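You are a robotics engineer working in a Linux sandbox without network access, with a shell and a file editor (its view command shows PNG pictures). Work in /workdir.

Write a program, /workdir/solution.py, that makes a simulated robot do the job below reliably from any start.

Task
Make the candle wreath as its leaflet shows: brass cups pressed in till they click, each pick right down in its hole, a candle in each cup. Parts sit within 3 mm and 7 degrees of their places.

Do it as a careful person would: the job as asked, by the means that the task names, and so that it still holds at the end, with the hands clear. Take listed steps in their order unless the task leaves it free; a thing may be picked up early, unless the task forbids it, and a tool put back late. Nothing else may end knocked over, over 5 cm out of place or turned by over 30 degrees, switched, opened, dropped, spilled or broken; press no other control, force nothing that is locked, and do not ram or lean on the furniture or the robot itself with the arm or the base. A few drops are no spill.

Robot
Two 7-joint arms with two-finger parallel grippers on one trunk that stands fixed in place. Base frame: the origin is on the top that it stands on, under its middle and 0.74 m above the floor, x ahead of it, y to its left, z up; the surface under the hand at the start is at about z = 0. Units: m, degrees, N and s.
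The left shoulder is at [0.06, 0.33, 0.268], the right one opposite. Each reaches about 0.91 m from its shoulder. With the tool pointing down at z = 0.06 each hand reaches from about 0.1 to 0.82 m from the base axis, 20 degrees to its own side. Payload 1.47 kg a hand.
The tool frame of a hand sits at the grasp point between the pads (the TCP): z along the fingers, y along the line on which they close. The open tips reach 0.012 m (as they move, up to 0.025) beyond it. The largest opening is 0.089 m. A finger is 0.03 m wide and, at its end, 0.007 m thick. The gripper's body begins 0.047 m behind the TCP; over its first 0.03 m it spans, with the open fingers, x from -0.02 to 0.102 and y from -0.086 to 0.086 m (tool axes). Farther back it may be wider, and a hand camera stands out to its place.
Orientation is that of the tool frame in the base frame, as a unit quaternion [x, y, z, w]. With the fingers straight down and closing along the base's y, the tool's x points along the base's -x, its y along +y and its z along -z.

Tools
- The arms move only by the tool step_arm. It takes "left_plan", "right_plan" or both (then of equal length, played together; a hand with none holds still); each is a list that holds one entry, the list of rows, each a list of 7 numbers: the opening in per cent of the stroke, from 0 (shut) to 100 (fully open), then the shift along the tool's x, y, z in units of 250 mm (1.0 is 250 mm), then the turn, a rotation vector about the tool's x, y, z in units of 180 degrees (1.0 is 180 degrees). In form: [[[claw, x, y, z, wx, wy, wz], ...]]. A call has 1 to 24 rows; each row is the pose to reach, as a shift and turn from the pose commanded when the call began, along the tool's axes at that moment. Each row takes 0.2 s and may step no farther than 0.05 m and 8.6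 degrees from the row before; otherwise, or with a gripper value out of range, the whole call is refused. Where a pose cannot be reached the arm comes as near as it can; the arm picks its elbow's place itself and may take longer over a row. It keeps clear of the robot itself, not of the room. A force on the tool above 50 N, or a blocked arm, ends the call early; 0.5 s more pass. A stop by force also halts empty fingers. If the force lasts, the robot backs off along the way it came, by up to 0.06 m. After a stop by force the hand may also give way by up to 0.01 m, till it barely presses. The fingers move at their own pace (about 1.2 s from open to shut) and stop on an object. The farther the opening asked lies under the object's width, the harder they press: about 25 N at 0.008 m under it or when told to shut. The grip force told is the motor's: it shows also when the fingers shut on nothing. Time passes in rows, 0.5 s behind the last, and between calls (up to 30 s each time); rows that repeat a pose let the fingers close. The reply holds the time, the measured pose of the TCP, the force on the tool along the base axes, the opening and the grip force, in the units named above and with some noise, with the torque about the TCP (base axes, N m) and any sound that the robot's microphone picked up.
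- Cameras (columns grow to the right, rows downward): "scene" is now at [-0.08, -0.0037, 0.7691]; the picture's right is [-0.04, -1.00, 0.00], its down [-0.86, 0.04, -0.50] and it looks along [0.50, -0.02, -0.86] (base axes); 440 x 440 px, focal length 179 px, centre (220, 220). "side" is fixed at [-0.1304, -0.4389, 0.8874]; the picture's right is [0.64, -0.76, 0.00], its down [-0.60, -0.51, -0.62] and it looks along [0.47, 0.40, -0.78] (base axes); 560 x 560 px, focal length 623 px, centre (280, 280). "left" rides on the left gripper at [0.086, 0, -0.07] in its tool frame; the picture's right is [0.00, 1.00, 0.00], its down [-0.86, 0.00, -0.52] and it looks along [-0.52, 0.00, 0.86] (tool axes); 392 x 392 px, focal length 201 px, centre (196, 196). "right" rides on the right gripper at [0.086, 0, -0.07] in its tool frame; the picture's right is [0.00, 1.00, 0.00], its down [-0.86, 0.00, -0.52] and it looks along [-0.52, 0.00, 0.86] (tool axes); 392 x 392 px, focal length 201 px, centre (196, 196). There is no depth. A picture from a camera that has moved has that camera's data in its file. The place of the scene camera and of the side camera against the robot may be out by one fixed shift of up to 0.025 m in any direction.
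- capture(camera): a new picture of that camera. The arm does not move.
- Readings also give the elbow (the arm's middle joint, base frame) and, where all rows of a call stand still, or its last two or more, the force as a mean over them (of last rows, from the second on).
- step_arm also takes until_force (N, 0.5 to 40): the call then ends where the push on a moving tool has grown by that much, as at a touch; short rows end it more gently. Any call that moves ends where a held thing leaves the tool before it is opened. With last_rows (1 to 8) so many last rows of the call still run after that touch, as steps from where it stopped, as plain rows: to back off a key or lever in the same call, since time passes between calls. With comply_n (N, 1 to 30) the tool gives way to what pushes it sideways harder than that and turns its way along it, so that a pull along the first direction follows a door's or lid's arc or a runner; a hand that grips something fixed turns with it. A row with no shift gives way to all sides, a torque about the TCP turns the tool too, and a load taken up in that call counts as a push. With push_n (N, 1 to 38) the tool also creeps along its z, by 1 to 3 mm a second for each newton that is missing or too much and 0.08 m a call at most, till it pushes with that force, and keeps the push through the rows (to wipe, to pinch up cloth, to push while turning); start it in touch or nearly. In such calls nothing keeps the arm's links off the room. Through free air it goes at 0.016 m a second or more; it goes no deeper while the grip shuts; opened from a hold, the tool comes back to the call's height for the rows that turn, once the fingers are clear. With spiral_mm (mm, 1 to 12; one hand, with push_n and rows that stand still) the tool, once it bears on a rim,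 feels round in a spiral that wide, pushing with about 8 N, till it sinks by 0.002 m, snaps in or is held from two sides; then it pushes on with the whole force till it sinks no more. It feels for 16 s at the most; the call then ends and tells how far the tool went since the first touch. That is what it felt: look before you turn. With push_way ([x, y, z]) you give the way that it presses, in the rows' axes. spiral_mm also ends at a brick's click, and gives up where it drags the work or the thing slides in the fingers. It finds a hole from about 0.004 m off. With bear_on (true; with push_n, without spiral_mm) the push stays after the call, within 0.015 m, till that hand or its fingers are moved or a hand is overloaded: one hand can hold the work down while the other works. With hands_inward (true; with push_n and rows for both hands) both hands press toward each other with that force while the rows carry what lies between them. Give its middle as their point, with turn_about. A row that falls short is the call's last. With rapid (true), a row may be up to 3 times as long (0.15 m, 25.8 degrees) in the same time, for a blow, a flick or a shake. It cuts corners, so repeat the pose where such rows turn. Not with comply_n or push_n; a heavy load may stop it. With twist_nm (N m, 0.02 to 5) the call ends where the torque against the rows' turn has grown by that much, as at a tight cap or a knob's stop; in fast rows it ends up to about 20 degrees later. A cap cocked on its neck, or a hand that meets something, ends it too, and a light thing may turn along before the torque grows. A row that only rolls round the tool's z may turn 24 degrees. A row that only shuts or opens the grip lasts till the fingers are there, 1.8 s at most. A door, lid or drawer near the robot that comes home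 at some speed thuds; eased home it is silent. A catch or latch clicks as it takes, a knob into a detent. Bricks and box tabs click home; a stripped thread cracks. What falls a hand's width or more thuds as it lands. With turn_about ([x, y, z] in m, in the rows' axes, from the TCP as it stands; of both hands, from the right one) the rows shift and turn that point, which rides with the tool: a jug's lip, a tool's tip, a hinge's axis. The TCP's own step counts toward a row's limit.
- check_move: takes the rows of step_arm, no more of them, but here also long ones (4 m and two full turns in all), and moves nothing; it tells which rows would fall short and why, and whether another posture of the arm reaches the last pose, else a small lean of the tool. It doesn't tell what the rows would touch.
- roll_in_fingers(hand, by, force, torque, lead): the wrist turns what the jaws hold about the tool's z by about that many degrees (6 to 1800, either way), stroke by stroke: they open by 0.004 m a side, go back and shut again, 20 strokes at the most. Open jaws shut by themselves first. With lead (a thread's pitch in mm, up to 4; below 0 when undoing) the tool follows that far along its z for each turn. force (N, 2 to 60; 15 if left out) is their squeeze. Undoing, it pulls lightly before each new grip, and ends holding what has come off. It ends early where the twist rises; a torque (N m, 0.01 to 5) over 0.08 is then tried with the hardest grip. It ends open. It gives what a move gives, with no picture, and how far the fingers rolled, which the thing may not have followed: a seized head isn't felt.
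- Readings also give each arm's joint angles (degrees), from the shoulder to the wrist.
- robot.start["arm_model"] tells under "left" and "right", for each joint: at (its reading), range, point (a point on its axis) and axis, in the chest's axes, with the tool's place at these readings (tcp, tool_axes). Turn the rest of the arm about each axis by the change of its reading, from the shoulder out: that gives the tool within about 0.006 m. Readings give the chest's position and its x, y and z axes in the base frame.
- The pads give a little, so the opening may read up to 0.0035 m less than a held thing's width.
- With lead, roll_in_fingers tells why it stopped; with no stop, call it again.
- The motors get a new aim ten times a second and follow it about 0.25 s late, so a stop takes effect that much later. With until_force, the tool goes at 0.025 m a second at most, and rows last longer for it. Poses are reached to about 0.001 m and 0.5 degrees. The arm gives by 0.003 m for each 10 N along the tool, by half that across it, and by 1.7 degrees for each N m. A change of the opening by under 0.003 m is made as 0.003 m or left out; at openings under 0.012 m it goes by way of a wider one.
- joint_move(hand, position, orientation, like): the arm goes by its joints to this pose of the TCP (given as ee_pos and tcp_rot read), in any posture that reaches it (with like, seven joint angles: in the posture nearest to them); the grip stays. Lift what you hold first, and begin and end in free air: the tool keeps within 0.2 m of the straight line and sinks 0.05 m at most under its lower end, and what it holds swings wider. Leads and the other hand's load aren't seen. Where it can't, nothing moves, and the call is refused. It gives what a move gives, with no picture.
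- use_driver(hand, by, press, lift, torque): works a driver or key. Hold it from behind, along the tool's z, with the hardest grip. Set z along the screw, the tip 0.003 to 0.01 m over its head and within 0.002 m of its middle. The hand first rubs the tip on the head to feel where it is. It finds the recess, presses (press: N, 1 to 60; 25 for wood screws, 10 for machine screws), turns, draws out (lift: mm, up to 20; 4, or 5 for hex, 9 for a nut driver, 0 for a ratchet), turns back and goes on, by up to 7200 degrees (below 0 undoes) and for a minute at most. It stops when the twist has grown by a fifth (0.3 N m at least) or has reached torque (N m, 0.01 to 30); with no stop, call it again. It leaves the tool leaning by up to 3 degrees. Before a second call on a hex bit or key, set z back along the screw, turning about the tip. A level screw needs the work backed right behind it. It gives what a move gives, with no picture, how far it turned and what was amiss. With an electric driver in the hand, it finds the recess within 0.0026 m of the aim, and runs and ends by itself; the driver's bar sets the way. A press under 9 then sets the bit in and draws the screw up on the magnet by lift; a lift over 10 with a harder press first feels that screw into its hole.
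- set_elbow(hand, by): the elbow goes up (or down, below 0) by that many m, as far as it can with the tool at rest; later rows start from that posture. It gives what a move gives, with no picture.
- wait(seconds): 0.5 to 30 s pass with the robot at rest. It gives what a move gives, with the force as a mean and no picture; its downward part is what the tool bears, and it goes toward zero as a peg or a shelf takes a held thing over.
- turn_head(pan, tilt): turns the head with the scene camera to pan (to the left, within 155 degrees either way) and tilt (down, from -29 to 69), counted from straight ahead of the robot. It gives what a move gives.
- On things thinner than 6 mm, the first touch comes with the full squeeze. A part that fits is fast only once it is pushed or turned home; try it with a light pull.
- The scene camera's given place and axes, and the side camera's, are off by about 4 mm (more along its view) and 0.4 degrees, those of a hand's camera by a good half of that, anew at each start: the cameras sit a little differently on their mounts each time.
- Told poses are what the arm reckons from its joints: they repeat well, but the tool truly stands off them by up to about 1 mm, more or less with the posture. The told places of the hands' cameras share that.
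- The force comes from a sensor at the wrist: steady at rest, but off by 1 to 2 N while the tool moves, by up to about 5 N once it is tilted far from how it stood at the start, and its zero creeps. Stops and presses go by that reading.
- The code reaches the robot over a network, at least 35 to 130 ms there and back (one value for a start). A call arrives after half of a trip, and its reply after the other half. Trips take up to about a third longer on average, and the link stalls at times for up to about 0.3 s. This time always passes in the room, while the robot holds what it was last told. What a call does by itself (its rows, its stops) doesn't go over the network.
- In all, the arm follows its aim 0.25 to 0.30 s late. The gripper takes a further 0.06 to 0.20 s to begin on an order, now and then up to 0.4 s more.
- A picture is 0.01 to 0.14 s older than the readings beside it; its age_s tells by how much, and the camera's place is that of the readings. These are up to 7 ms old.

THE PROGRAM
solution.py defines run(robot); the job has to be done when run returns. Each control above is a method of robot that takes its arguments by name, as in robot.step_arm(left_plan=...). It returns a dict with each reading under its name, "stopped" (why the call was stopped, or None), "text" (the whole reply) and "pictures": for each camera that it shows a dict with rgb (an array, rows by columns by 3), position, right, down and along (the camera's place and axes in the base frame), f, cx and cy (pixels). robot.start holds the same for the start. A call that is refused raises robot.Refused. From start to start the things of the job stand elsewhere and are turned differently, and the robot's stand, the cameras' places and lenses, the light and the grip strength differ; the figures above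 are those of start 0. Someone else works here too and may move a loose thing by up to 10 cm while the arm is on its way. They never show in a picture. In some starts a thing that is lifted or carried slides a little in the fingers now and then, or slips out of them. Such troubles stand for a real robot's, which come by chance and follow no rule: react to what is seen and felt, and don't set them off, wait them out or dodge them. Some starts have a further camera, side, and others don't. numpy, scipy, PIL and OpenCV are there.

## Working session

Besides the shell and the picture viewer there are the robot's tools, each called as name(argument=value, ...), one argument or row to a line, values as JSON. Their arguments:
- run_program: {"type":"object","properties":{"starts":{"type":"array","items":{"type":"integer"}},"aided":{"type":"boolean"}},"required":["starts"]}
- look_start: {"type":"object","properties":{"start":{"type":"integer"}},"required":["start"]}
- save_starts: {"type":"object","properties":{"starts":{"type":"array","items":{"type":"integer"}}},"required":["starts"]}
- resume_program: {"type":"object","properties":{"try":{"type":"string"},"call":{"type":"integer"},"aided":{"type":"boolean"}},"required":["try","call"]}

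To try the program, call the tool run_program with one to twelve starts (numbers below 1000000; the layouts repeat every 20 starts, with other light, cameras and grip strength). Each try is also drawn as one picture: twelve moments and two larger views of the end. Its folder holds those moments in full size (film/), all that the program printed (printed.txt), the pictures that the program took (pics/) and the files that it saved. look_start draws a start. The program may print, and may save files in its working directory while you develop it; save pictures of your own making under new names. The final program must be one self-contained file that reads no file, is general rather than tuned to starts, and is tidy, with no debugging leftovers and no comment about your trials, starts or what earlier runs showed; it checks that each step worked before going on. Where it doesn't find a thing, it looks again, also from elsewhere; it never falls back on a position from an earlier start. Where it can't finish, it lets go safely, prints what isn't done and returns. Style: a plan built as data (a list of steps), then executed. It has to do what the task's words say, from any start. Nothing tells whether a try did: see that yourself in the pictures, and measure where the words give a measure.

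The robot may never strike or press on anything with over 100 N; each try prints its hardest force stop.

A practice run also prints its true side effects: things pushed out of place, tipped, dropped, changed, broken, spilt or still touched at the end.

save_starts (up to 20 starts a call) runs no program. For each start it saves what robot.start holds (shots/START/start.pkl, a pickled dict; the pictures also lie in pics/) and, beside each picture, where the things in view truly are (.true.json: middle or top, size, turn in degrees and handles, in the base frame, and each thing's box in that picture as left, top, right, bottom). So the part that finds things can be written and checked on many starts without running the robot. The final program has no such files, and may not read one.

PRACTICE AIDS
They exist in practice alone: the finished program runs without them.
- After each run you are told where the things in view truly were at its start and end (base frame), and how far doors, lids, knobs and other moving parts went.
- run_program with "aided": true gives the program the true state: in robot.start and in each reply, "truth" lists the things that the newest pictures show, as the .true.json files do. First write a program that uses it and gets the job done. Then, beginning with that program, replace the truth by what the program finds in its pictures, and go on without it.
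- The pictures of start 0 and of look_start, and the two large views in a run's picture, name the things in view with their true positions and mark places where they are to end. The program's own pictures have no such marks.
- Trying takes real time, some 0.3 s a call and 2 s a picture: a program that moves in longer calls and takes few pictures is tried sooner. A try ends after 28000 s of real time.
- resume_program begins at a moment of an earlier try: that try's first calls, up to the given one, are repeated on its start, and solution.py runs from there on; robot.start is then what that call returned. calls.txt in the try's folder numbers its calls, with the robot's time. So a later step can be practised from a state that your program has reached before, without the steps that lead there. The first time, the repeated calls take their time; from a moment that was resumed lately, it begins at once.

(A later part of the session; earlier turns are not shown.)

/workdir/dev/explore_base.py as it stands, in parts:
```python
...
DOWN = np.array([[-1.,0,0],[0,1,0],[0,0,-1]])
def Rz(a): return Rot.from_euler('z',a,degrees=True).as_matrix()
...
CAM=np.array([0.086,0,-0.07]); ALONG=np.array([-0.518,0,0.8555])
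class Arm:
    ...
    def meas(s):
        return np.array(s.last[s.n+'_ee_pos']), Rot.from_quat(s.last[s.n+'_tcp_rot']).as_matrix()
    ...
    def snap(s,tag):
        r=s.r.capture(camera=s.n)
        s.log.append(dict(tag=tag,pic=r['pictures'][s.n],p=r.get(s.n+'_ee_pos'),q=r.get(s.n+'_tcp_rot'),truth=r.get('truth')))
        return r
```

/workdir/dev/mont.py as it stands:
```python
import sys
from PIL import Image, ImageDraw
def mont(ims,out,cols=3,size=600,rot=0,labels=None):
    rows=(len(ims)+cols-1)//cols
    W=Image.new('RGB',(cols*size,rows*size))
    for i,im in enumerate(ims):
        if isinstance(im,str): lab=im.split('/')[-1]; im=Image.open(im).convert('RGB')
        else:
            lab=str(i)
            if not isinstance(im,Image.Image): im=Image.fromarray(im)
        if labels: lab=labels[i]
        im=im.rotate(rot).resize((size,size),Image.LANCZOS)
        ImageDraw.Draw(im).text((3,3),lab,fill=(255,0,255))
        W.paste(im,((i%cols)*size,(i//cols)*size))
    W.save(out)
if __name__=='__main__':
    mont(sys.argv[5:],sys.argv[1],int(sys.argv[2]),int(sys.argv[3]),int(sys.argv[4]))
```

View /workdir/v/a.png

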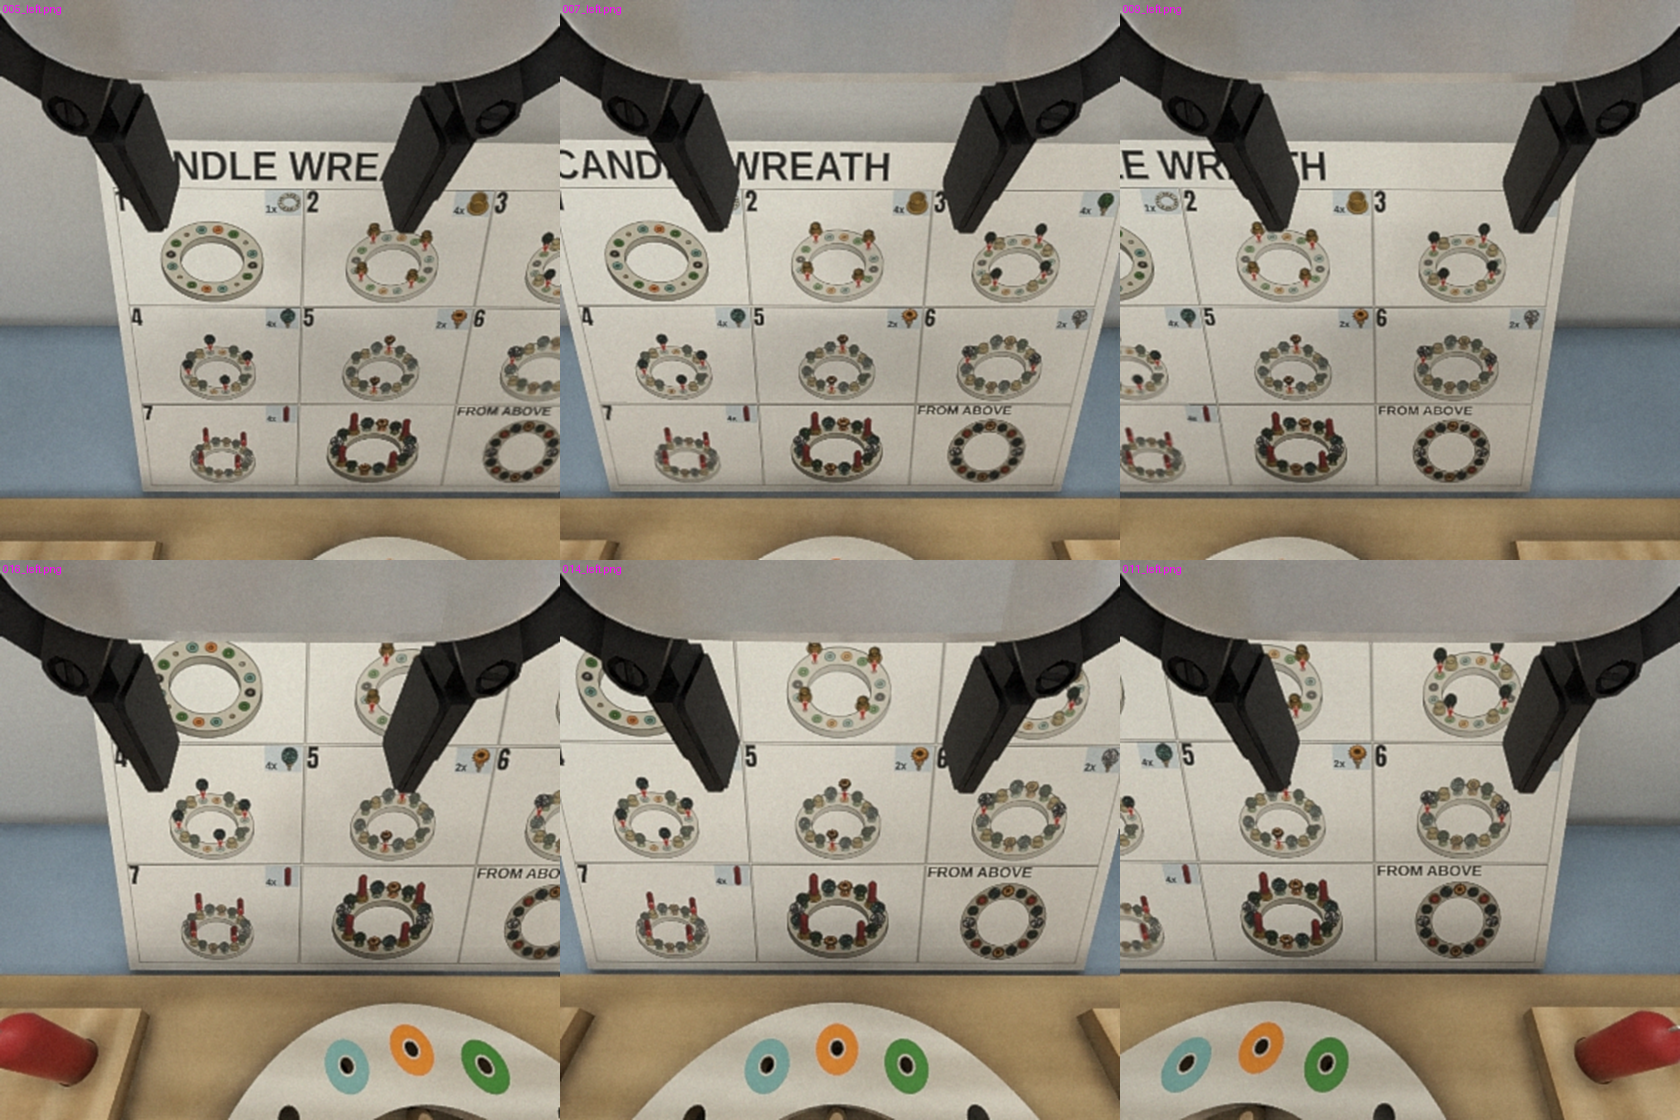

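View /workdir/v/b.png

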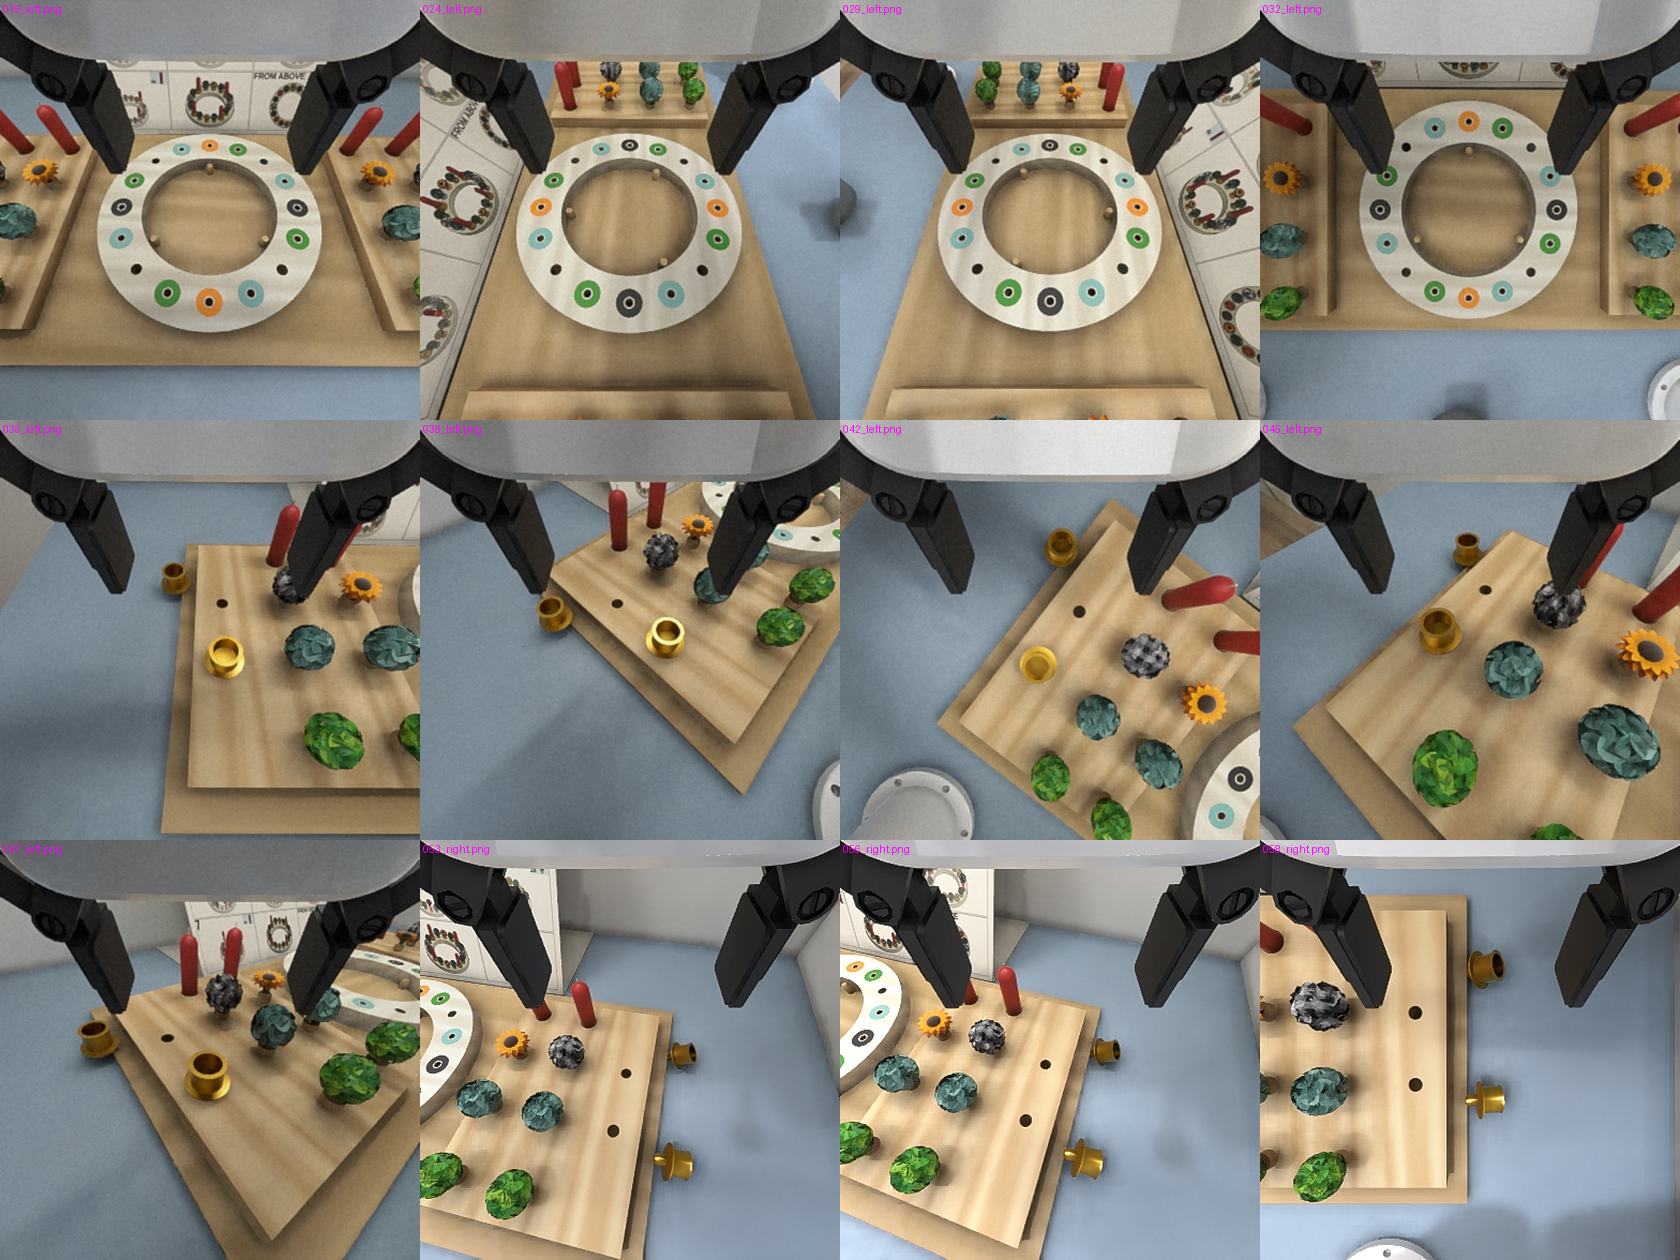

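```bash
cd /workdir; cat > dev/geo1.py <<'EOF'
import pickle, numpy as np, cv2
from scipy.optimize import least_squares
from scipy.spatial.transform import Rotation as Rot
log=pickle.load(open('runs/002_start0/log.pkl','rb'))
ring=[l for l in log if l['tag']=='ring']
def cam(pic,d=np.zeros(6)):
    R=np.stack([pic['right'],pic['down'],pic['along']],1)
    U,_,V=np.linalg.svd(R); R=U@V
    return pic['position']+R@d[:3], R@Rot.from_rotvec(d[3:6]).as_matrix()
def proj(pic,P,d=np.zeros(6),k=0,fs=1):
    p,R=cam(pic,d); q=(P-p)@R; n=q[...,:2]/q[...,2:]
    n=n*(1+k*(n**2).sum(-1,keepdims=True))
    return n*pic['f']*fs+[pic['cx']-.5,pic['cy']-.5]
def plane_view(pic,c,half,res,d=np.zeros(6)):
    n=int(round(half/res)); g=(np.arange(-n,n+1))*res
    P=np.stack(np.broadcast_arrays(c[0]-g[:,None],c[1]-g[None,:],c[2]),-1)
    uv=proj(pic,P,d).astype(np.float32)
    return cv2.remap(pic['rgb'],uv[...,0],uv[...,1],cv2.INTER_CUBIC),P
if __name__=='__main__':
    for l in ring: print(l['p'],l['q'],l['pic']['position'],l['pic']['age_s'])
    from mont import mont
    mont([plane_view(l['pic'],[0.33,-0.015,0.026],0.16,0.0005)[0] for l in ring],'v/a.png',3,641)
EOF
python3 dev/geo1.py
```

```text
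None None [ 0.1906 -0.0159  0.2568] 0.127
None None [0.2318 0.0836 0.2566] 0.114
None None [0.3313 0.1236 0.2567] 0.123
None None [ 0.2324 -0.1146  0.257 ] 0.117
None None [ 0.3305 -0.1559  0.2572] 0.113
None None [ 0.3301 -0.0157  0.2957] 0.118
```

View /workdir/v/a.png

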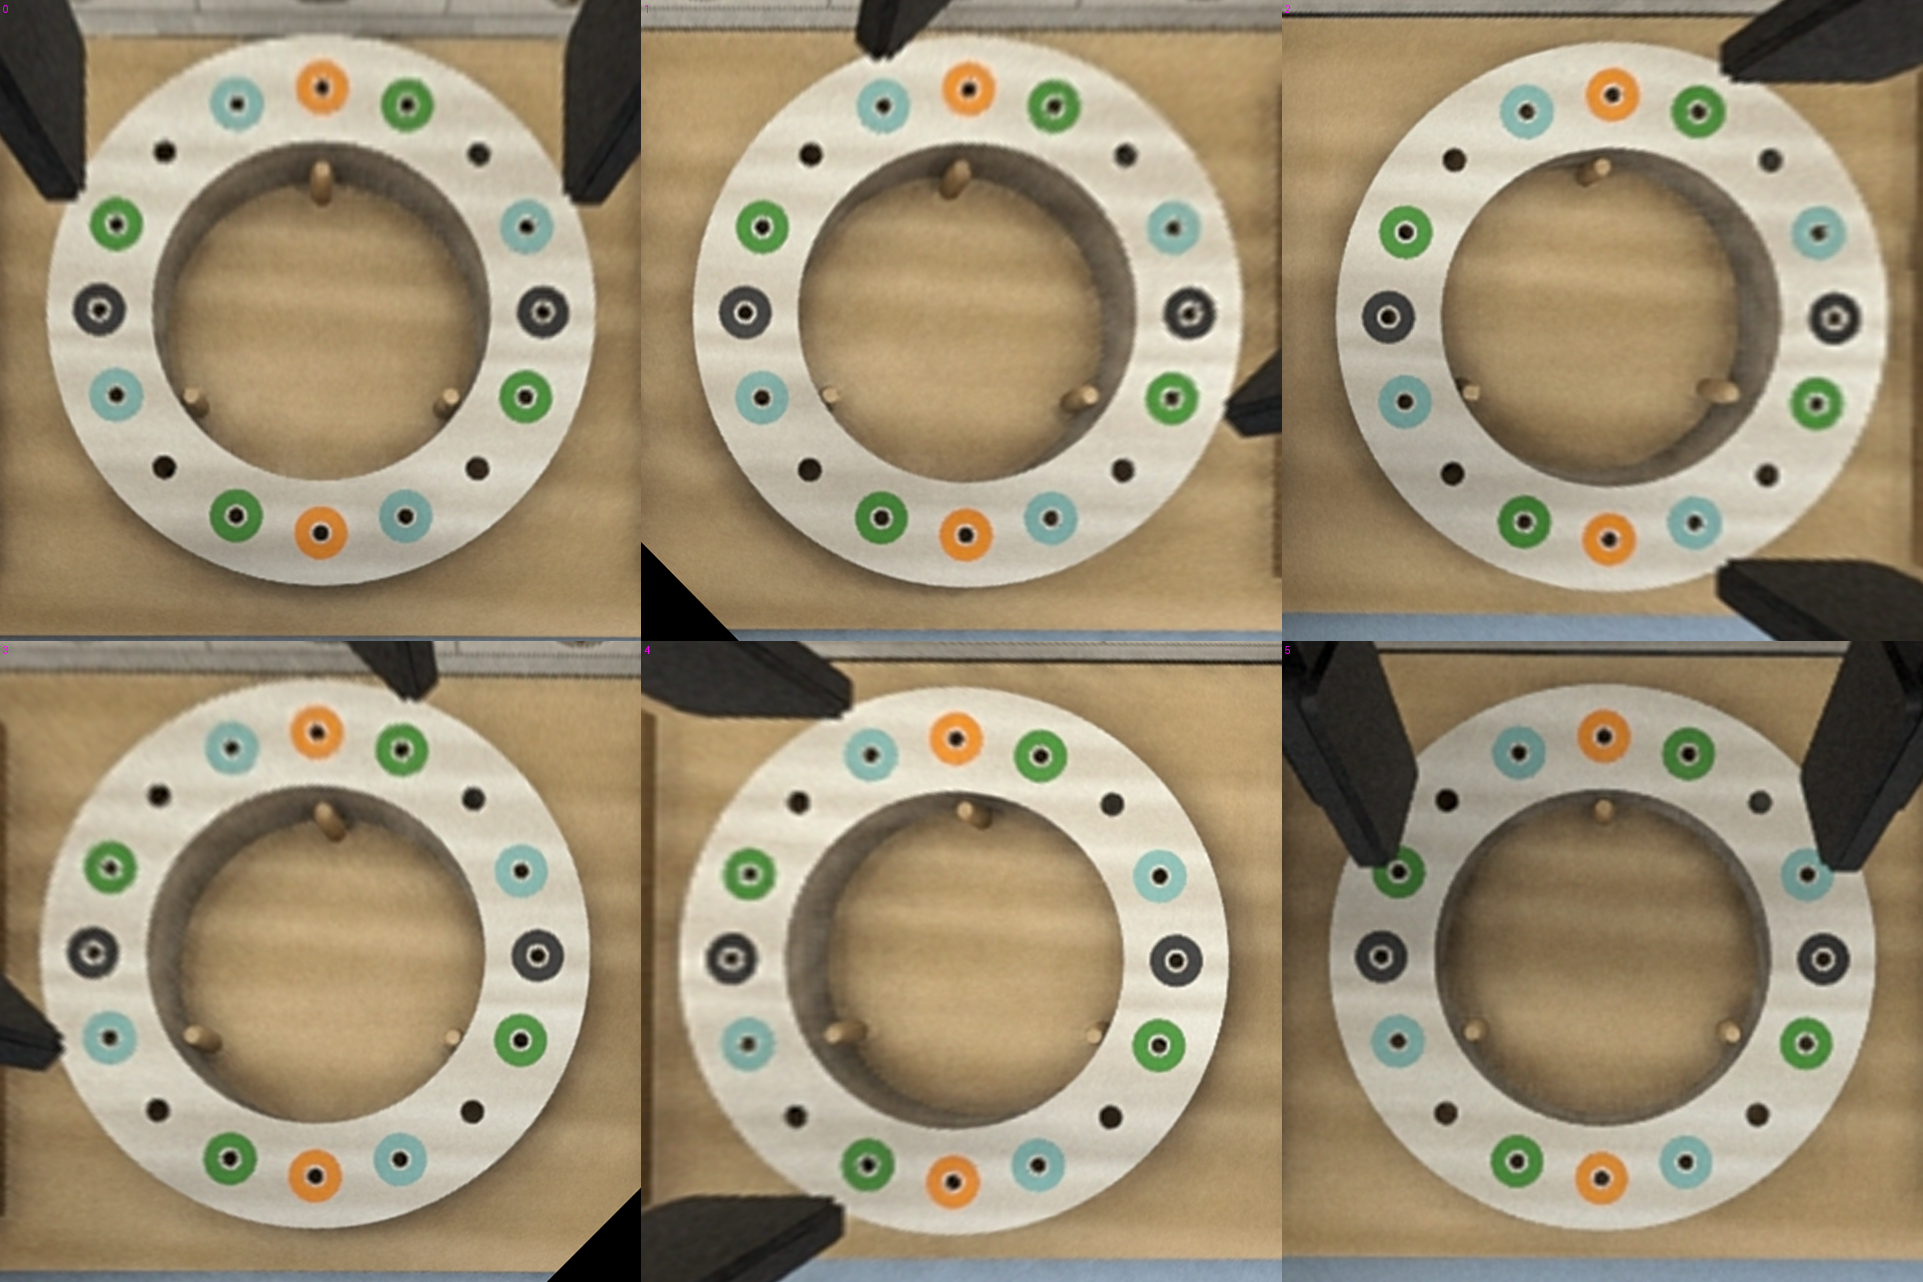

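```bash
cd /workdir; cat > dev/geo2.py <<'EOF'
from geo1 import *
from scipy.ndimage import map_coordinates
def sample(pic,P,d):
    uv=proj(pic,P,d); im=pic['rgb'].astype(float)
    return np.stack([map_coordinates(im[...,c],[uv[...,1],uv[...,0]],order=1) for c in range(3)],-1)
def disc(pic,c,r,d,w=0.004):
    c=np.array(c,float)
    for it in range(3):
        th=np.arange(36)*np.pi/18; rr=r+np.linspace(-w,w,33)
        U=np.stack([np.cos(th),np.sin(th),0*th],1)
        S=sample(pic,c+U[:,None]*rr[None,:,None],d)
        g=np.maximum(np.diff(S.sum(-1),axis=1),0)**2; rm=(rr[1:]+rr[:-1])/2
        e=(g*rm).sum(1)/(g.sum(1)+1e-9)
        A=np.c_[U[:,:2],np.ones(36)]; x=np.linalg.lstsq(A,e,rcond=None)[0]
        c[:2]+=x[:2]; r=x[2]; w=0.0028
    return c,r,np.std(e-A@x)
obs=[]
for i,l in enumerate(ring):
    pic=l['pic']
    off={0:(0.004,0),1:(0.003,-0.0025),2:(0.001,-0.004),3:(0.003,0.003),4:(0,0.004),5:(0.002,0)}[i]
    for k in range(16):
        a=k*np.pi/8; c=[0.33+0.111*np.cos(a)+off[0],-0.015+0.111*np.sin(a)+off[1],0.026]
        c,r,s=disc(pic,c,0.0055 if k%4==2 else 0.013,np.zeros(6),0.003)
        if s<0.0003: obs.append((i,k,proj(pic,c),r))
print(len(obs), np.median([o[3] for o in obs if o[1]%4==2]),np.median([o[3] for o in obs if o[1]%4!=2]))
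def res(x,free):
    out=[]
    for i,k,uv,_ in obs:
        a=k*np.pi/8+x[4]; P=np.array([x[0]+x[3]*np.cos(a),x[1]+x[3]*np.sin(a),x[2]])
        out.append(proj(ring[i]['pic'],P,x[5:11],x[11]*free,1+x[12]*free)-uv)
    return np.r_[np.ravel(out),x[11:]*1e-3]
for free in (0,1):
    r=least_squares(res,np.r_[0.33,-0.015,0.026,0.11,0,np.zeros(8)],args=(free,),loss='soft_l1',f_scale=0.3,x_scale=0.01)
    print(r.x.round(5),np.degrees(r.x[8:11]).round(3),np.std(r.fun))
    e=r.fun[:-2].reshape(-1,2); I=np.array([o[0] for o in obs])
    for i in range(6): print(i,e[I==i].mean(0).round(2),e[I==i].std(0).round(2))
EOF
python3 dev/geo2.py
```

```text
94 0.005671856903118069 0.01323540918456386
[ 0.33097 -0.01554  0.03012  0.09679 -0.00381  0.00092  0.00061  0.02925
  0.00544 -0.00435 -0.00227  0.       0.     ] [ 0.312 -0.249 -0.13 ] 0.1251623736271375
0 [ 0.2  -0.02] [0.05 0.05]
1 [0.05 0.05] [0.07 0.1 ]
2 [-0.15  0.04] [0.09 0.11]
3 [0.07 0.02] [0.06 0.06]
4 [-0.14 -0.09] [0.11 0.13]
5 [-0.05 -0.  ] [0.05 0.05]
[ 3.3097e-01 -1.5540e-02  3.0130e-02  9.6820e-02 -3.7800e-03  9.2000e-04
  6.4000e-04  2.8970e-02  5.5800e-03 -4.3200e-03 -2.3000e-03  4.4600e-03
  1.0000e-04] [ 0.32  -0.248 -0.132] 0.12510935214699492
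0 [ 0.2  -0.02] [0.05 0.05]
1 [0.05 0.05] [0.07 0.1 ]
2 [-0.15  0.04] [0.09 0.11]
3 [0.07 0.02] [0.06 0.06]
4 [-0.14 -0.09] [0.11 0.13]
5 [-0.05 -0.  ] [0.05 0.05]
```

```bash
cd /workdir; cat >> dev/geo2.py <<'EOF'
for rad in (0.108,0.11,0.112):
    r=least_squares(lambda x:np.r_[res(x,0),(x[3]-rad)*1e5],np.r_[0.33,-0.015,0.026,0.11,0,np.zeros(8)],loss='soft_l1',f_scale=0.3,x_scale=0.01)
    print(rad,r.x.round(5),np.degrees(r.x[8:11]).round(3),np.std(r.fun))
    if rad==0.11: d=r.x[5:11]
np.save('dev/d0_left.npy',d)
from mont import mont
L=[l for l in log if l['tag']=='cups']
mont([plane_view(l['pic'],[0.33,0.28,0.028],0.16,0.0005,d)[0] for l in L[:4]],'v/a.png',2,641)
EOF
python3 dev/geo2.py | tail -6
```

```text
0.108 [ 0.33101 -0.01548  0.03075  0.108   -0.00491  0.00113  0.00076  0.00125
  0.0054  -0.00486 -0.00129  0.       0.     ] [ 0.309 -0.279 -0.074] 0.12806015161063686
0.11 [ 0.33101 -0.01547  0.03086  0.11    -0.00509  0.00117  0.00079 -0.00374
  0.00539 -0.00494 -0.00112  0.       0.     ] [ 0.309 -0.283 -0.064] 0.12908635674481678
0.112 [ 0.33102 -0.01546  0.03098  0.112   -0.00527  0.00121  0.00082 -0.00874
  0.00538 -0.00502 -0.00097  0.       0.     ] [ 0.308 -0.288 -0.055] 0.13020217144110807
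```

```bash
cd /workdir; cat > dev/kin.py <<'EOF'
import numpy as np
from scipy.spatial.transform import Rotation as Rot
def rotm(w,a):
    x,y,z=w; c,s=np.cos(a),np.sin(a); C=1-c
    return np.array([[c+x*x*C,x*y*C-z*s,x*z*C+y*s],[y*x*C+z*s,c+y*y*C,y*z*C-x*s],[z*x*C-y*s,z*y*C+x*s,c+z*z*C]])
class Kin:
    def __init__(s,start,hand):
        m=start['arm_model'][hand]; o=np.array(start['chest position'])
        s.at=np.radians(m['at']); s.lim=np.radians(m['range']); s.P=np.array(m['point'])+o
        s.W=np.array(m['axis']); s.W/=np.linalg.norm(s.W,axis=1)[:,None]
        s.tcp=np.array(m['tcp'])+o; U,_,V=np.linalg.svd(np.array(m['tool_axes']).T); s.R0=U@V
    def fk(s,q):
        R=np.eye(3); t=np.zeros(3); P=[];W=[]
        for i in range(7):
            P.append(R@s.P[i]+t); W.append(R@s.W[i])
            r=rotm(s.W[i],q[i]-s.at[i]); t=t+R@(s.P[i]-r@s.P[i]); R=R@r
        return R@s.tcp+t,R@s.R0,np.array(P),np.array(W)
    def ik(s,p,R,q,pref=None,n=60):
        q=q.copy()
        for it in range(n):
            t,Q,P,W=s.fk(q)
            e=np.r_[p-t,Rot.from_matrix(R@Q.T).as_rotvec()]
            J=np.r_[np.cross(W,t-P).T,W.T]
            Ji=J.T@np.linalg.inv(J@J.T+1e-5*np.eye(6))
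            dq=Ji@e
            if pref is not None:
                g=np.zeros(7); g[2]=-(q[2]-pref)
                dq+=(np.eye(7)-Ji@J)@g
            m=np.abs(dq).max()
            q=np.clip(q+dq*min(1,0.4/(m+1e-12)),s.lim[:,0],s.lim[:,1])
            if m<1e-4: break
        return q,np.linalg.norm(e)
EOF
cat > dev/t1.py <<'EOF'
import pickle,re
from kin import *
np.set_printoptions(precision=3,suppress=True,linewidth=160)
for s in range(20):
    st=pickle.load(open(f'shots/{s}/start.pkl','rb'))
    print(s,st['left_joint angles'],st['right_joint angles'],st['left_elbow'],st['right_elbow'],st['left_tcp_rot'],st['right_tcp_rot'])
st=pickle.load(open(f'shots/0/start.pkl','rb'))
for h in ('left','right'):
    K=Kin(st,h); t,R,P,W=K.fk(np.zeros(7)); print(h,t,R,P,W,sep='\n')
K=Kin(st,'right')
for q in ([59.5,-53.1,-42.5,136.3,-32.6,88.1,-148.4],[51.9, -54.6, -43.9, 144.7, -34.5, 82.4, -152.4],[52.4, -57.5, -43.5, 137.4, -35.8, 91.1, -155.3],[47.7, -56.2, -47.6, 150.8, -39.0, 78.9, -171.1]):
    t,R,P,W=K.fk(np.radians(q)); print(t,P[3],W[3],P[4])
# pinv prediction
K=Kin(st,'left'); q=np.radians(st['left_joint angles']); D=np.diag([-1.,1,-1]); p,R=K.fk(q)[:2]
Ry=lambda a:Rot.from_euler('y',a,degrees=True).as_matrix()
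for p2,R2 in [([0.33,0,0.25],D),([0.5513,0.07,0.2831],Ry(-15)@D),([0.5513,-0.015,0.2831],Ry(-15)@D),([0.5513,-0.1,0.2831],Ry(-15)@D),([0.5073,-0.1,0.2031],Ry(-15)@D),([0.5073,-0.015,0.2031],Ry(-15)@D),([0.5073,0.07,0.2031],Ry(-15)@D),([0.33,0,0.25],D)]:
    rv=Rot.from_matrix(R.T@R2).as_rotvec()
    for k in range(1,21): q,e=K.ik(p+(np.array(p2)-p)*k/20,R@Rot.from_rotvec(rv*k/20).as_matrix(),q)
    p,R=np.array(p2),R2; print(np.degrees(q).round(1))
EOF
python3 dev/t1.py
```

```text
0 [32.5, -8.2, 7.9, 117.8, 1.2, 70.3, -140.1] [72.2, -45.2, -43.6, 132.6, -29.5, 84.3, -138.5] [0.0638, 0.3189, 0.565] [0.0391, -0.5129, 0.502] [-0.001, 1.0, 0.0, 0.0] [-0.001, 1.0, 0.0, 0.0]
1 [39.5, -15.2, -14.3, 120.9, -3.9, 73.9, -153.3] [57.5, -26.8, -20.3, 119.1, -9.0, 86.2, -140.2] [0.047, 0.3579, 0.5641] [0.028, -0.414, 0.552] [0.0, 1.0, 0.0, 0.0] [-0.001, 1.0, 0.0, 0.0]
2 [38.8, -16.9, -15.0, 125.7, -4.6, 70.6, -154.1] [64.7, -31.1, -37.4, 125.9, -18.5, 80.1, -145.4] [0.0401, 0.3629, 0.5629] [0.0399, -0.4478, 0.541] [0.0, 1.0, 0.0, 0.0] [-0.002, 1.0, 0.001, 0.0]
3 [25.1, 8.6, 15.6, 86.6, -2.3, 85.0, -139.3] [71.3, -49.6, -41.4, 131.6, -30.5, 89.7, -138.3] [0.139, 0.2779, 0.5498] [0.0299, -0.5281, 0.488] [-0.001, 1.0, 0.0, 0.0] [0.0, 1.0, -0.001, 0.002]
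4 [48.6, -15.9, -10.4, 113.4, -2.9, 82.3, -141.0] [81.3, -28.4, -51.2, 128.4, -23.1, 71.8, -138.8] [0.0472, 0.359, 0.5639] [0.0841, -0.4449, 0.5409] [0.001, 1.0, 0.001, 0.0] [-0.001, 1.0, -0.001, 0.0]
5 [24.7, 9.5, 16.7, 96.1, -2.8, 74.9, -138.1] [-61.4, -28.0, 27.3, 127.5, 12.8, 78.1, 140.4] [0.142, 0.276, 0.5489] [0.0348, -0.234, 0.5488] [-0.001, 1.0, 0.0, 0.0] [-0.001, 1.0, 0.0, 0.0]
6 [61.3, -27.4, -23.1, 119.6, -10.4, 85.9, -138.7] [61.0, -33.8, -24.4, 127.2, -13.3, 84.3, -138.3] [0.034, 0.42, 0.5499] [0.0191, -0.448, 0.5379] [0.001, 1.0, 0.0, 0.0] [0.001, 1.0, 0.001, 0.0]
7 [44.9, -17.6, -8.2, 123.1, -2.9, 74.3, -142.3] [81.2, -28.7, -50.1, 126.1, -22.5, 74.5, -138.9] [0.0369, 0.3631, 0.5632] [0.083, -0.446, 0.541] [0.001, 1.0, 0.002, 0.002] [0.0, 1.0, 0.0, 0.0]
8 [48.4, -15.7, -10.1, 112.2, -2.8, 83.4, -141.0] [74.3, -43.5, -40.7, 122.5, -26.7, 92.8, -139.1] [0.047, 0.3579, 0.564] [0.0471, -0.506, 0.5079] [-0.001, 1.0, 0.001, -0.001] [0.0, 1.0, 0.0, 0.0]
9 [23.7, 4.9, 13.8, 103.1, -1.2, 72.2, -142.2] [73.3, -52.4, -38.3, 124.6, -29.8, 99.4, -137.8] [0.1239, 0.2881, 0.556] [0.0319, -0.537, 0.4798] [0.0, 1.0, 0.0, 0.0] [-0.001, 1.0, 0.0, 0.0]
10 [39.9, -12.5, -1.3, 114.8, -0.3, 77.7, -141.3] [73.8, -44.3, -39.4, 120.6, -26.6, 95.6, -139.4] [0.051, 0.339, 0.565] [0.043, -0.508, 0.5062] [0.0, 1.0, 0.0, 0.0] [0.0, 1.0, 0.0, 0.002]
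11 [39.4, -17.6, -15.3, 122.4, -4.8, 74.7, -153.9] [83.4, -17.8, -50.4, 117.8, -14.3, 74.2, -141.8] [0.038, 0.3661, 0.5632] [0.0942, -0.3921, 0.5568] [0.0, 1.0, 0.001, -0.001] [-0.001, 1.0, 0.0, 0.001]
12 [51.7, -35.4, -18.2, 125.9, -10.4, 88.2, -142.9] [61.4, -24.2, -23.0, 121.3, -9.3, 81.3, -138.4] [-0.007, 0.441, 0.5359] [0.0419, -0.4071, 0.5549] [-0.001, 1.0, 0.0, 0.0] [0.0, 1.0, 0.0, 0.0]
13 [60.9, -26.6, -22.6, 118.2, -9.9, 86.7, -138.9] [81.1, -29.0, -50.1, 126.4, -22.7, 74.4, -138.9] [0.035, 0.416, 0.552] [0.083, -0.447, 0.5409] [-0.001, 1.0, 0.0, 0.0] [-0.001, 1.0, 0.0, 0.0]
14 [48.1, -15.3, -9.6, 117.6, -2.9, 77.4, -140.7] [65.0, -35.3, -39.4, 131.3, -22.0, 78.4, -144.2] [0.0479, 0.3559, 0.5639] [0.0329, -0.468, 0.5309] [0.002, 1.0, 0.002, 0.003] [-0.001, 1.0, 0.0, 0.0]
15 [38.4, -17.4, -15.2, 127.4, -4.8, 69.5, -154.4] [60.4, -28.7, -23.2, 125.1, -11.0, 81.8, -138.8] [0.038, 0.365, 0.5631] [0.029, -0.4261, 0.5479] [-0.001, 1.0, 0.0, 0.0] [-0.001, 1.0, 0.0, 0.0]
16 [39.7, -13.2, -1.5, 117.6, -0.4, 75.6, -141.7] [-64.5, -18.0, 50.3, 119.9, 14.5, 72.4, 159.9] [0.049, 0.3409, 0.5649] [0.0712, -0.259, 0.557] [0.0, 1.0, 0.0, 0.0] [0.0, 1.0, 0.0, 0.0]
17 [30.6, -6.5, -1.5, 115.2, -0.2, 71.3, -150.7] [104.7, -32.7, -86.1, 107.9, -33.7, 77.0, -152.5] [0.0771, 0.322, 0.5652] [0.15, -0.467, 0.5159] [-0.001, 1.0, 0.0, 0.0] [-0.003, 1.0, 0.0, 0.001]
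18 [61.7, -29.0, -24.0, 123.5, -11.5, 83.6, -138.3] [53.3, -22.3, -29.3, 129.2, -11.3, 70.8, -150.2] [0.031, 0.4282, 0.5471] [0.0389, -0.4009, 0.5559] [0.0, 1.0, 0.001, 0.0] [0.001, 1.0, 0.0, 0.0]
19 [39.9, -12.9, -1.6, 110.4, -0.4, 82.5, -141.6] [72.6, -56.2, -37.9, 127.4, -31.3, 100.5, -137.2] [0.05, 0.3401, 0.565] [0.0251, -0.5499, 0.4662] [-0.001, 1.0, 0.0, 0.0] [-0.001, 1.0, 0.0, 0.0]
left
[-0.041  0.33   1.15 ]
[[-1.  0. -0.]
 [-0. -1. -0.]
 [-0. -0.  1.]]
[[ 0.06   0.33   0.268]
 [ 0.06   0.33   0.268]
 [ 0.06   0.33   0.561]
 [ 0.113  0.33   0.561]
 [ 0.035  0.33   0.904]
 [ 0.035  0.33   0.904]
 [-0.041  0.33   1.001]]
[[ 0.  0. -1.]
 [-0.  1.  0.]
 [-0. -0. -1.]
 [-0.  1. -0.]
 [-0. -0. -1.]
 [-0.  1.  0.]
 [ 0.  0. -1.]]
right
[-0.041 -0.33   1.15 ]
[[-1. -0. -0.]
 [ 0. -1. -0.]
 [-0. -0.  1.]]
[[ 0.06  -0.33   0.268]
 [ 0.06  -0.33   0.268]
 [ 0.06  -0.33   0.561]
 [ 0.113 -0.33   0.561]
 [ 0.035 -0.33   0.903]
 [ 0.035 -0.33   0.903]
 [-0.041 -0.33   1.   ]]
[[ 0.  0.  1.]
 [-0.  1.  0.]
 [ 0. -0.  1.]
 [-0.  1.  0.]
 [-0. -0.  1.]
 [ 0.  1.  0.]
 [-0. -0.  1.]]
[ 0.364 -0.344  0.285] [-0.017 -0.53   0.475] [-0.429  0.724  0.54 ] [ 0.298 -0.385  0.531]
[ 0.349 -0.362  0.239] [-0.045 -0.523  0.469] [-0.319  0.761  0.565] [ 0.283 -0.398  0.486]
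[ 0.349 -0.4    0.28 ] [-0.05  -0.532  0.458] [-0.349  0.736  0.581] [ 0.279 -0.43   0.527]
[ 0.336 -0.382  0.198] [-0.062 -0.522  0.46 ] [-0.222  0.758  0.614] [ 0.272 -0.412  0.447]
[  36.6   -9.2   13.3  123.     2.3   66.  -131.2]
[  26.9    5.2    3.8  105.7   -9.5   56.5 -145. ]
[  32.4   14.8    6.7   93.   -12.6   61.  -136.3]
[  38.9   27.4    8.    74.8  -15.5   68.1 -129.8]
[  40.4   23.     8.1   94.3  -17.6   53.9 -123.1]
[  34.4   11.7    6.7  110.4  -15.1   47.5 -130. ]
[  29.2    2.3    3.6  122.6  -12.    43.1 -139.3]
[  38.    -9.2   12.   123.     2.1   66.  -131. ]
```

```bash
cd /workdir; cat > dev/room.py <<'EOF'
import pickle,json,glob,numpy as np,cv2
from geo1 import proj
from mont import mont
def ringc(s):
    th={(t['name'],tuple(t['centre'])) for f in glob.glob(f'shots/{s}/pics/*.true.json') for t in json.load(open(f))['things']}
    c=np.mean([k[1] for k in th if k[0]=='red candle'],0); return np.array([c[0]-0.105,c[1],0])
def line(im,pic,a,b,col,sc):
    P=np.linspace(a,b,60); ok=((P-pic['position'])@pic['along'])>0.05
    uv=(proj(pic,P[ok])+.5)*sc
    if len(uv)>1: cv2.polylines(im,[np.clip(uv,-1e4,1e4).astype(np.int32)],False,col,1)
def box(im,pic,lo,hi,col,sc):
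    for ax in range(3):
        o=[i for i in range(3) if i!=ax]
        for u in (lo,hi):
            for v in (lo,hi):
                a=np.array(lo,float); a[o[0]]=u[o[0]]; a[o[1]]=v[o[1]]; b=a.copy(); b[ax]=hi[ax]; line(im,pic,a,b,col,sc)
if __name__=='__main__':
  ims=[]
  for s,c in [(19,'side'),(18,'side'),(17,'side'),(2,'side')]:
    pic=pickle.load(open(f'shots/{s}/start.pkl','rb'))['pictures'][c]; C=ringc(s); sc=800/pic['rgb'].shape[0]
    im=cv2.resize(pic['rgb'],(800,800))
    box(im,pic,C+[-0.16,-0.39,0],C+[0.16,0.39,0.008],(255,0,0),sc)
    box(im,pic,C+[-0.37,-0.635,0],C+[0.36,0.65,0.0],(0,255,0),sc)
    box(im,pic,C+[0.2,-0.6,0.62],C+[0.4,0.4,0.64],(0,0,255),sc)
    for a,b in [([0.165,-0.17,0],[0.165,0.17,0]),([0.165,0.17,0],[0.32,0.17,0.25]),([0.32,0.17,0.25],[0.32,-0.17,0.25]),([0.165,-0.17,0],[0.32,-0.17,0.25])]: line(im,pic,C+a,C+b,(255,0,255),sc)
    ims.append(im); print(s,C,pic['position']-C)
  mont(ims,'v/a.png',2,800)
EOF
python3 dev/room.py
```

```text
19 [ 0.38  -0.065  0.   ] [-0.2802  1.8638  1.247 ]
18 [0.38  0.085 0.   ] [0.0379 1.3922 1.0573]
17 [0.38  0.035 0.   ] [0.0651 1.2415 1.2769]
2 [0.38  0.035 0.   ] [-0.4764  0.9586  1.4906]
```

View /workdir/v/a.png

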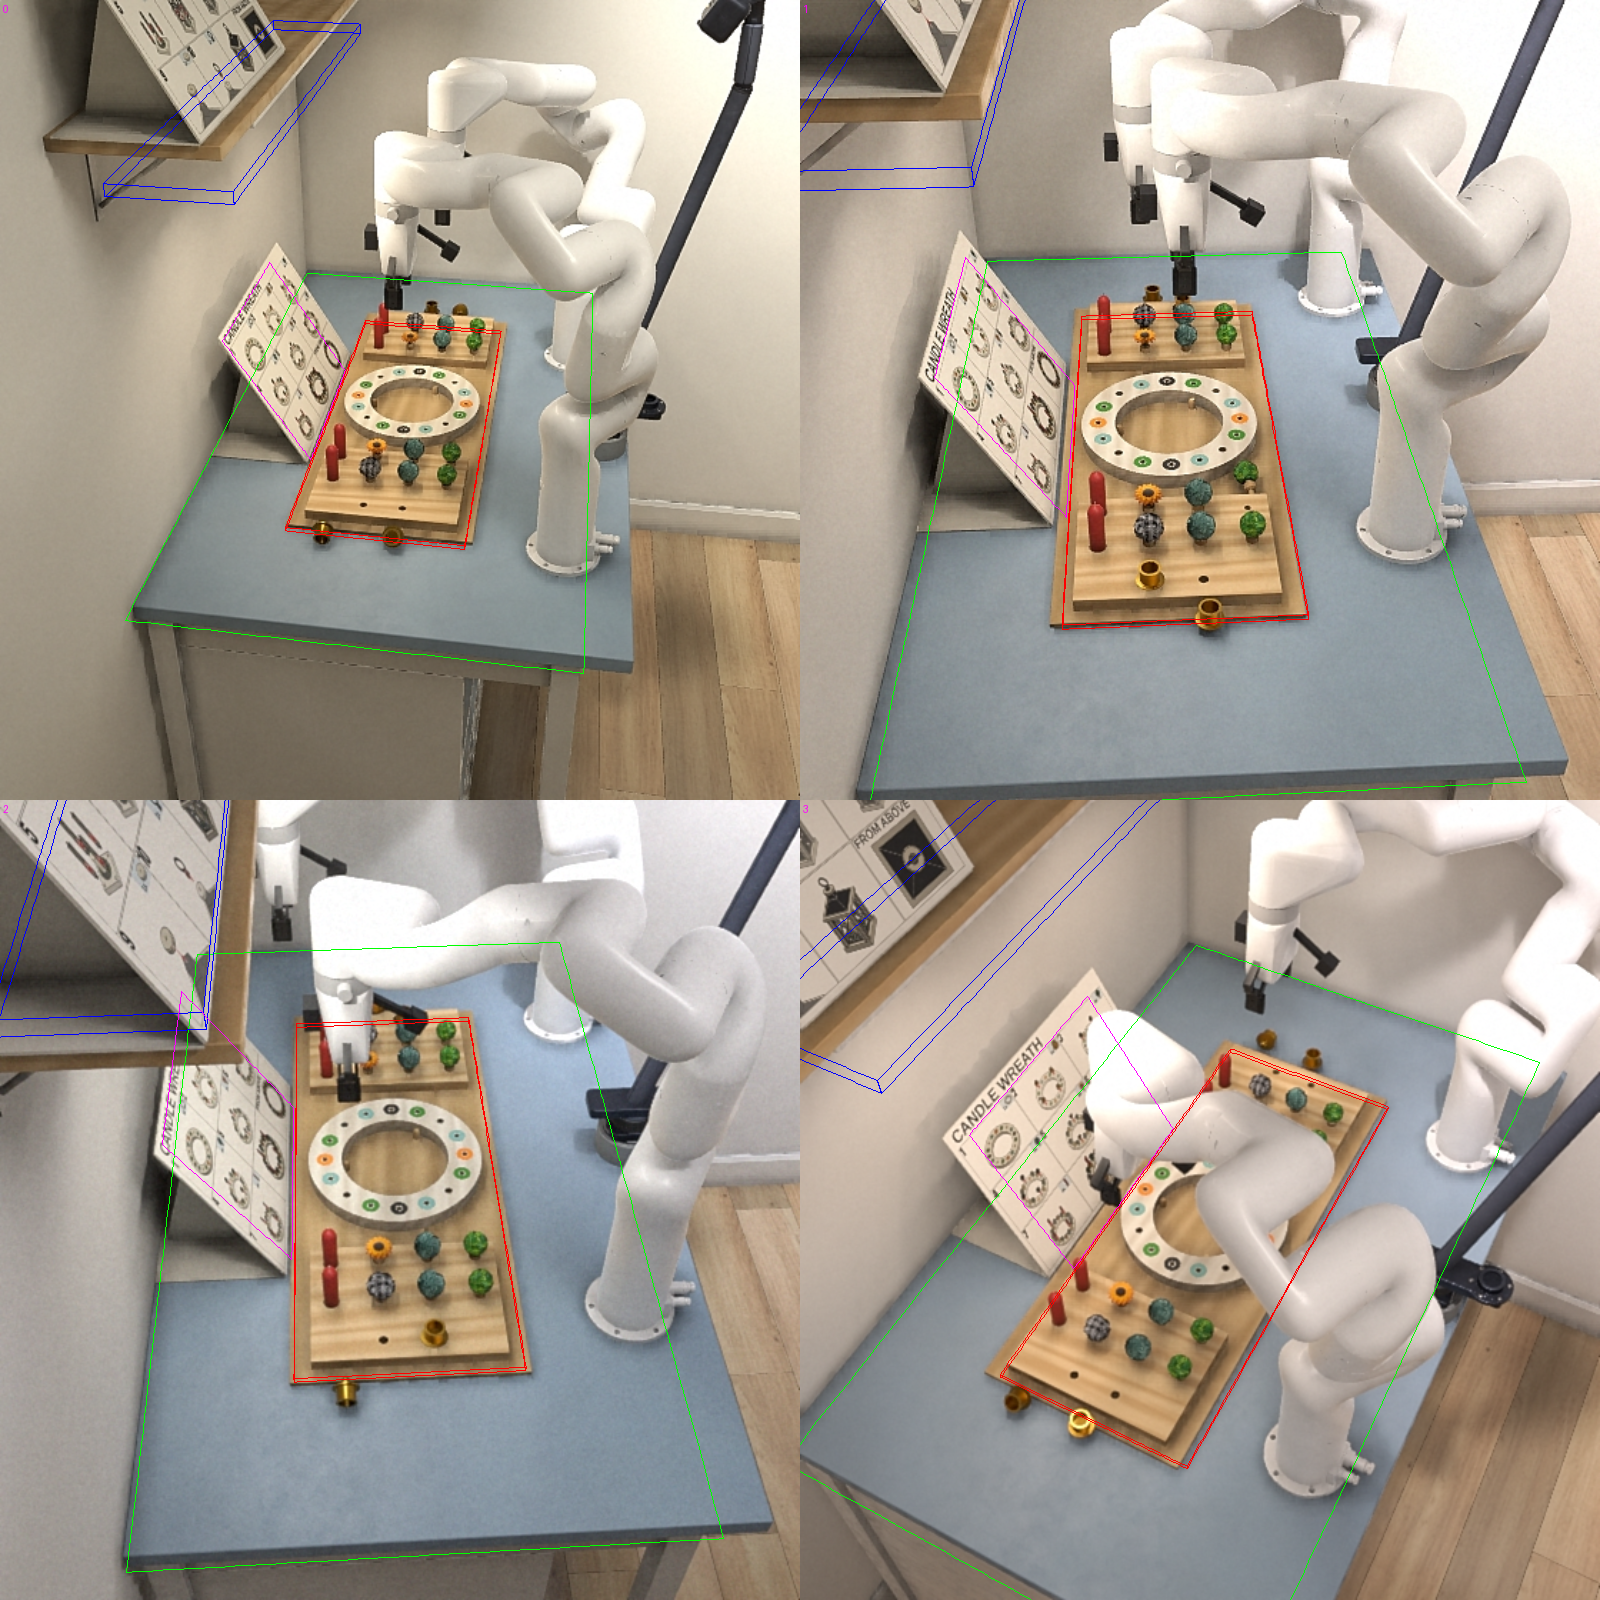

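```bash
cd /workdir; cat > dev/ex2.py <<'EOF'
def posture(K,side,p,R):
    az=np.arctan2(p[1]-K.P[0][1],p[0]-K.P[0][0]); best=None
    psi=np.arctan2(-R[1,0],-R[0,0])
    j7=(side*(psi-az))%(2*np.pi)-np.pi
    q=np.array([-side*az,0,0,2.1,0,1.1,j7])
    return K.ik(p,R,q,pref=0,n=200)
class Arm2(Arm):
    def __init__(s,robot,n):
        super().__init__(robot,n); s.K=Kin(robot.start,n); s.side=1 if n=='left' else -1
    def jump(s,p,R):
        p=np.array(p,float); q,e=posture(s.K,s.side,p,R)
        t0=s.last['t']
        try:
            s.last=s.r.joint_move(hand=s.n,position=p.tolist(),orientation=Rot.from_matrix(R).as_quat().tolist(),like=np.degrees(q).tolist())
        except s.r.Refused as ex:
            print('REFUSED',ex,np.degrees(q).round(1),e); return
        s.p,s.R=p,R; m,M=s.meas()
        print(s.n,'jump t',s.last['t'],'err',((m-p)*1000).round(1),np.degrees(Rot.from_matrix(M.T@R).magnitude()).round(2),'want',np.degrees(q).round(1),'got',s.last[s.n+'_joint angles'],s.last['stopped'])
    def view(s,target,dist,R,tag):
        s.jump(np.array(target)-R@(CAM+ALONG*dist),R); s.snap(tag); s.log[-1].update(hand=s.n,p=s.meas()[0],R=s.meas()[1])
def ring_true(robot):
    T=robot.start['truth']; c=[t['centre'] for t in T if t['name']=='red candle']
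    ys=sorted(t[1] for t in c); return np.array([c[0][0]-0.105,(ys[0]+ys[-1])/2,0])
def run(robot):
    C=ring_true(robot); print(C)
    A=[Arm2(robot,'left'),Arm2(robot,'right')]
    for a in A: a.jump(C+[0,a.side*0.33,0.25],Rz(a.side*90)@DOWN)
    print(A[1].last['text'])
    for a in A:
        s=a.side
        for yaw,d in [(90,0.3),(30,0.22),(90,0.21),(180,0.22),(270,0.22)]:
            a.view(C+[0,0,0.03],d,Rz(s*yaw)@DOWN,'ring')
        for yaw in (270,180,90):
            a.view(C+[0,s*0.25,0.04],0.28,Rz(s*yaw)@DOWN,'rack')
        for yaw in (60,120,180,230,290):
            a.view(C+[0,s*0.40,0.02],0.20,Rz(s*yaw)@DOWN,'cups')
        a.jump(C+[0,a.side*0.33,0.25],Rz(a.side*180)@DOWN)
    pickle.dump(dict(C=C,log=A[0].log+A[1].log,truth=robot.start['truth']),open('log.pkl','wb'))
EOF
cat dev/explore_base.py dev/kin.py dev/ex2.py > solution.py
```

```text
(no output)
```

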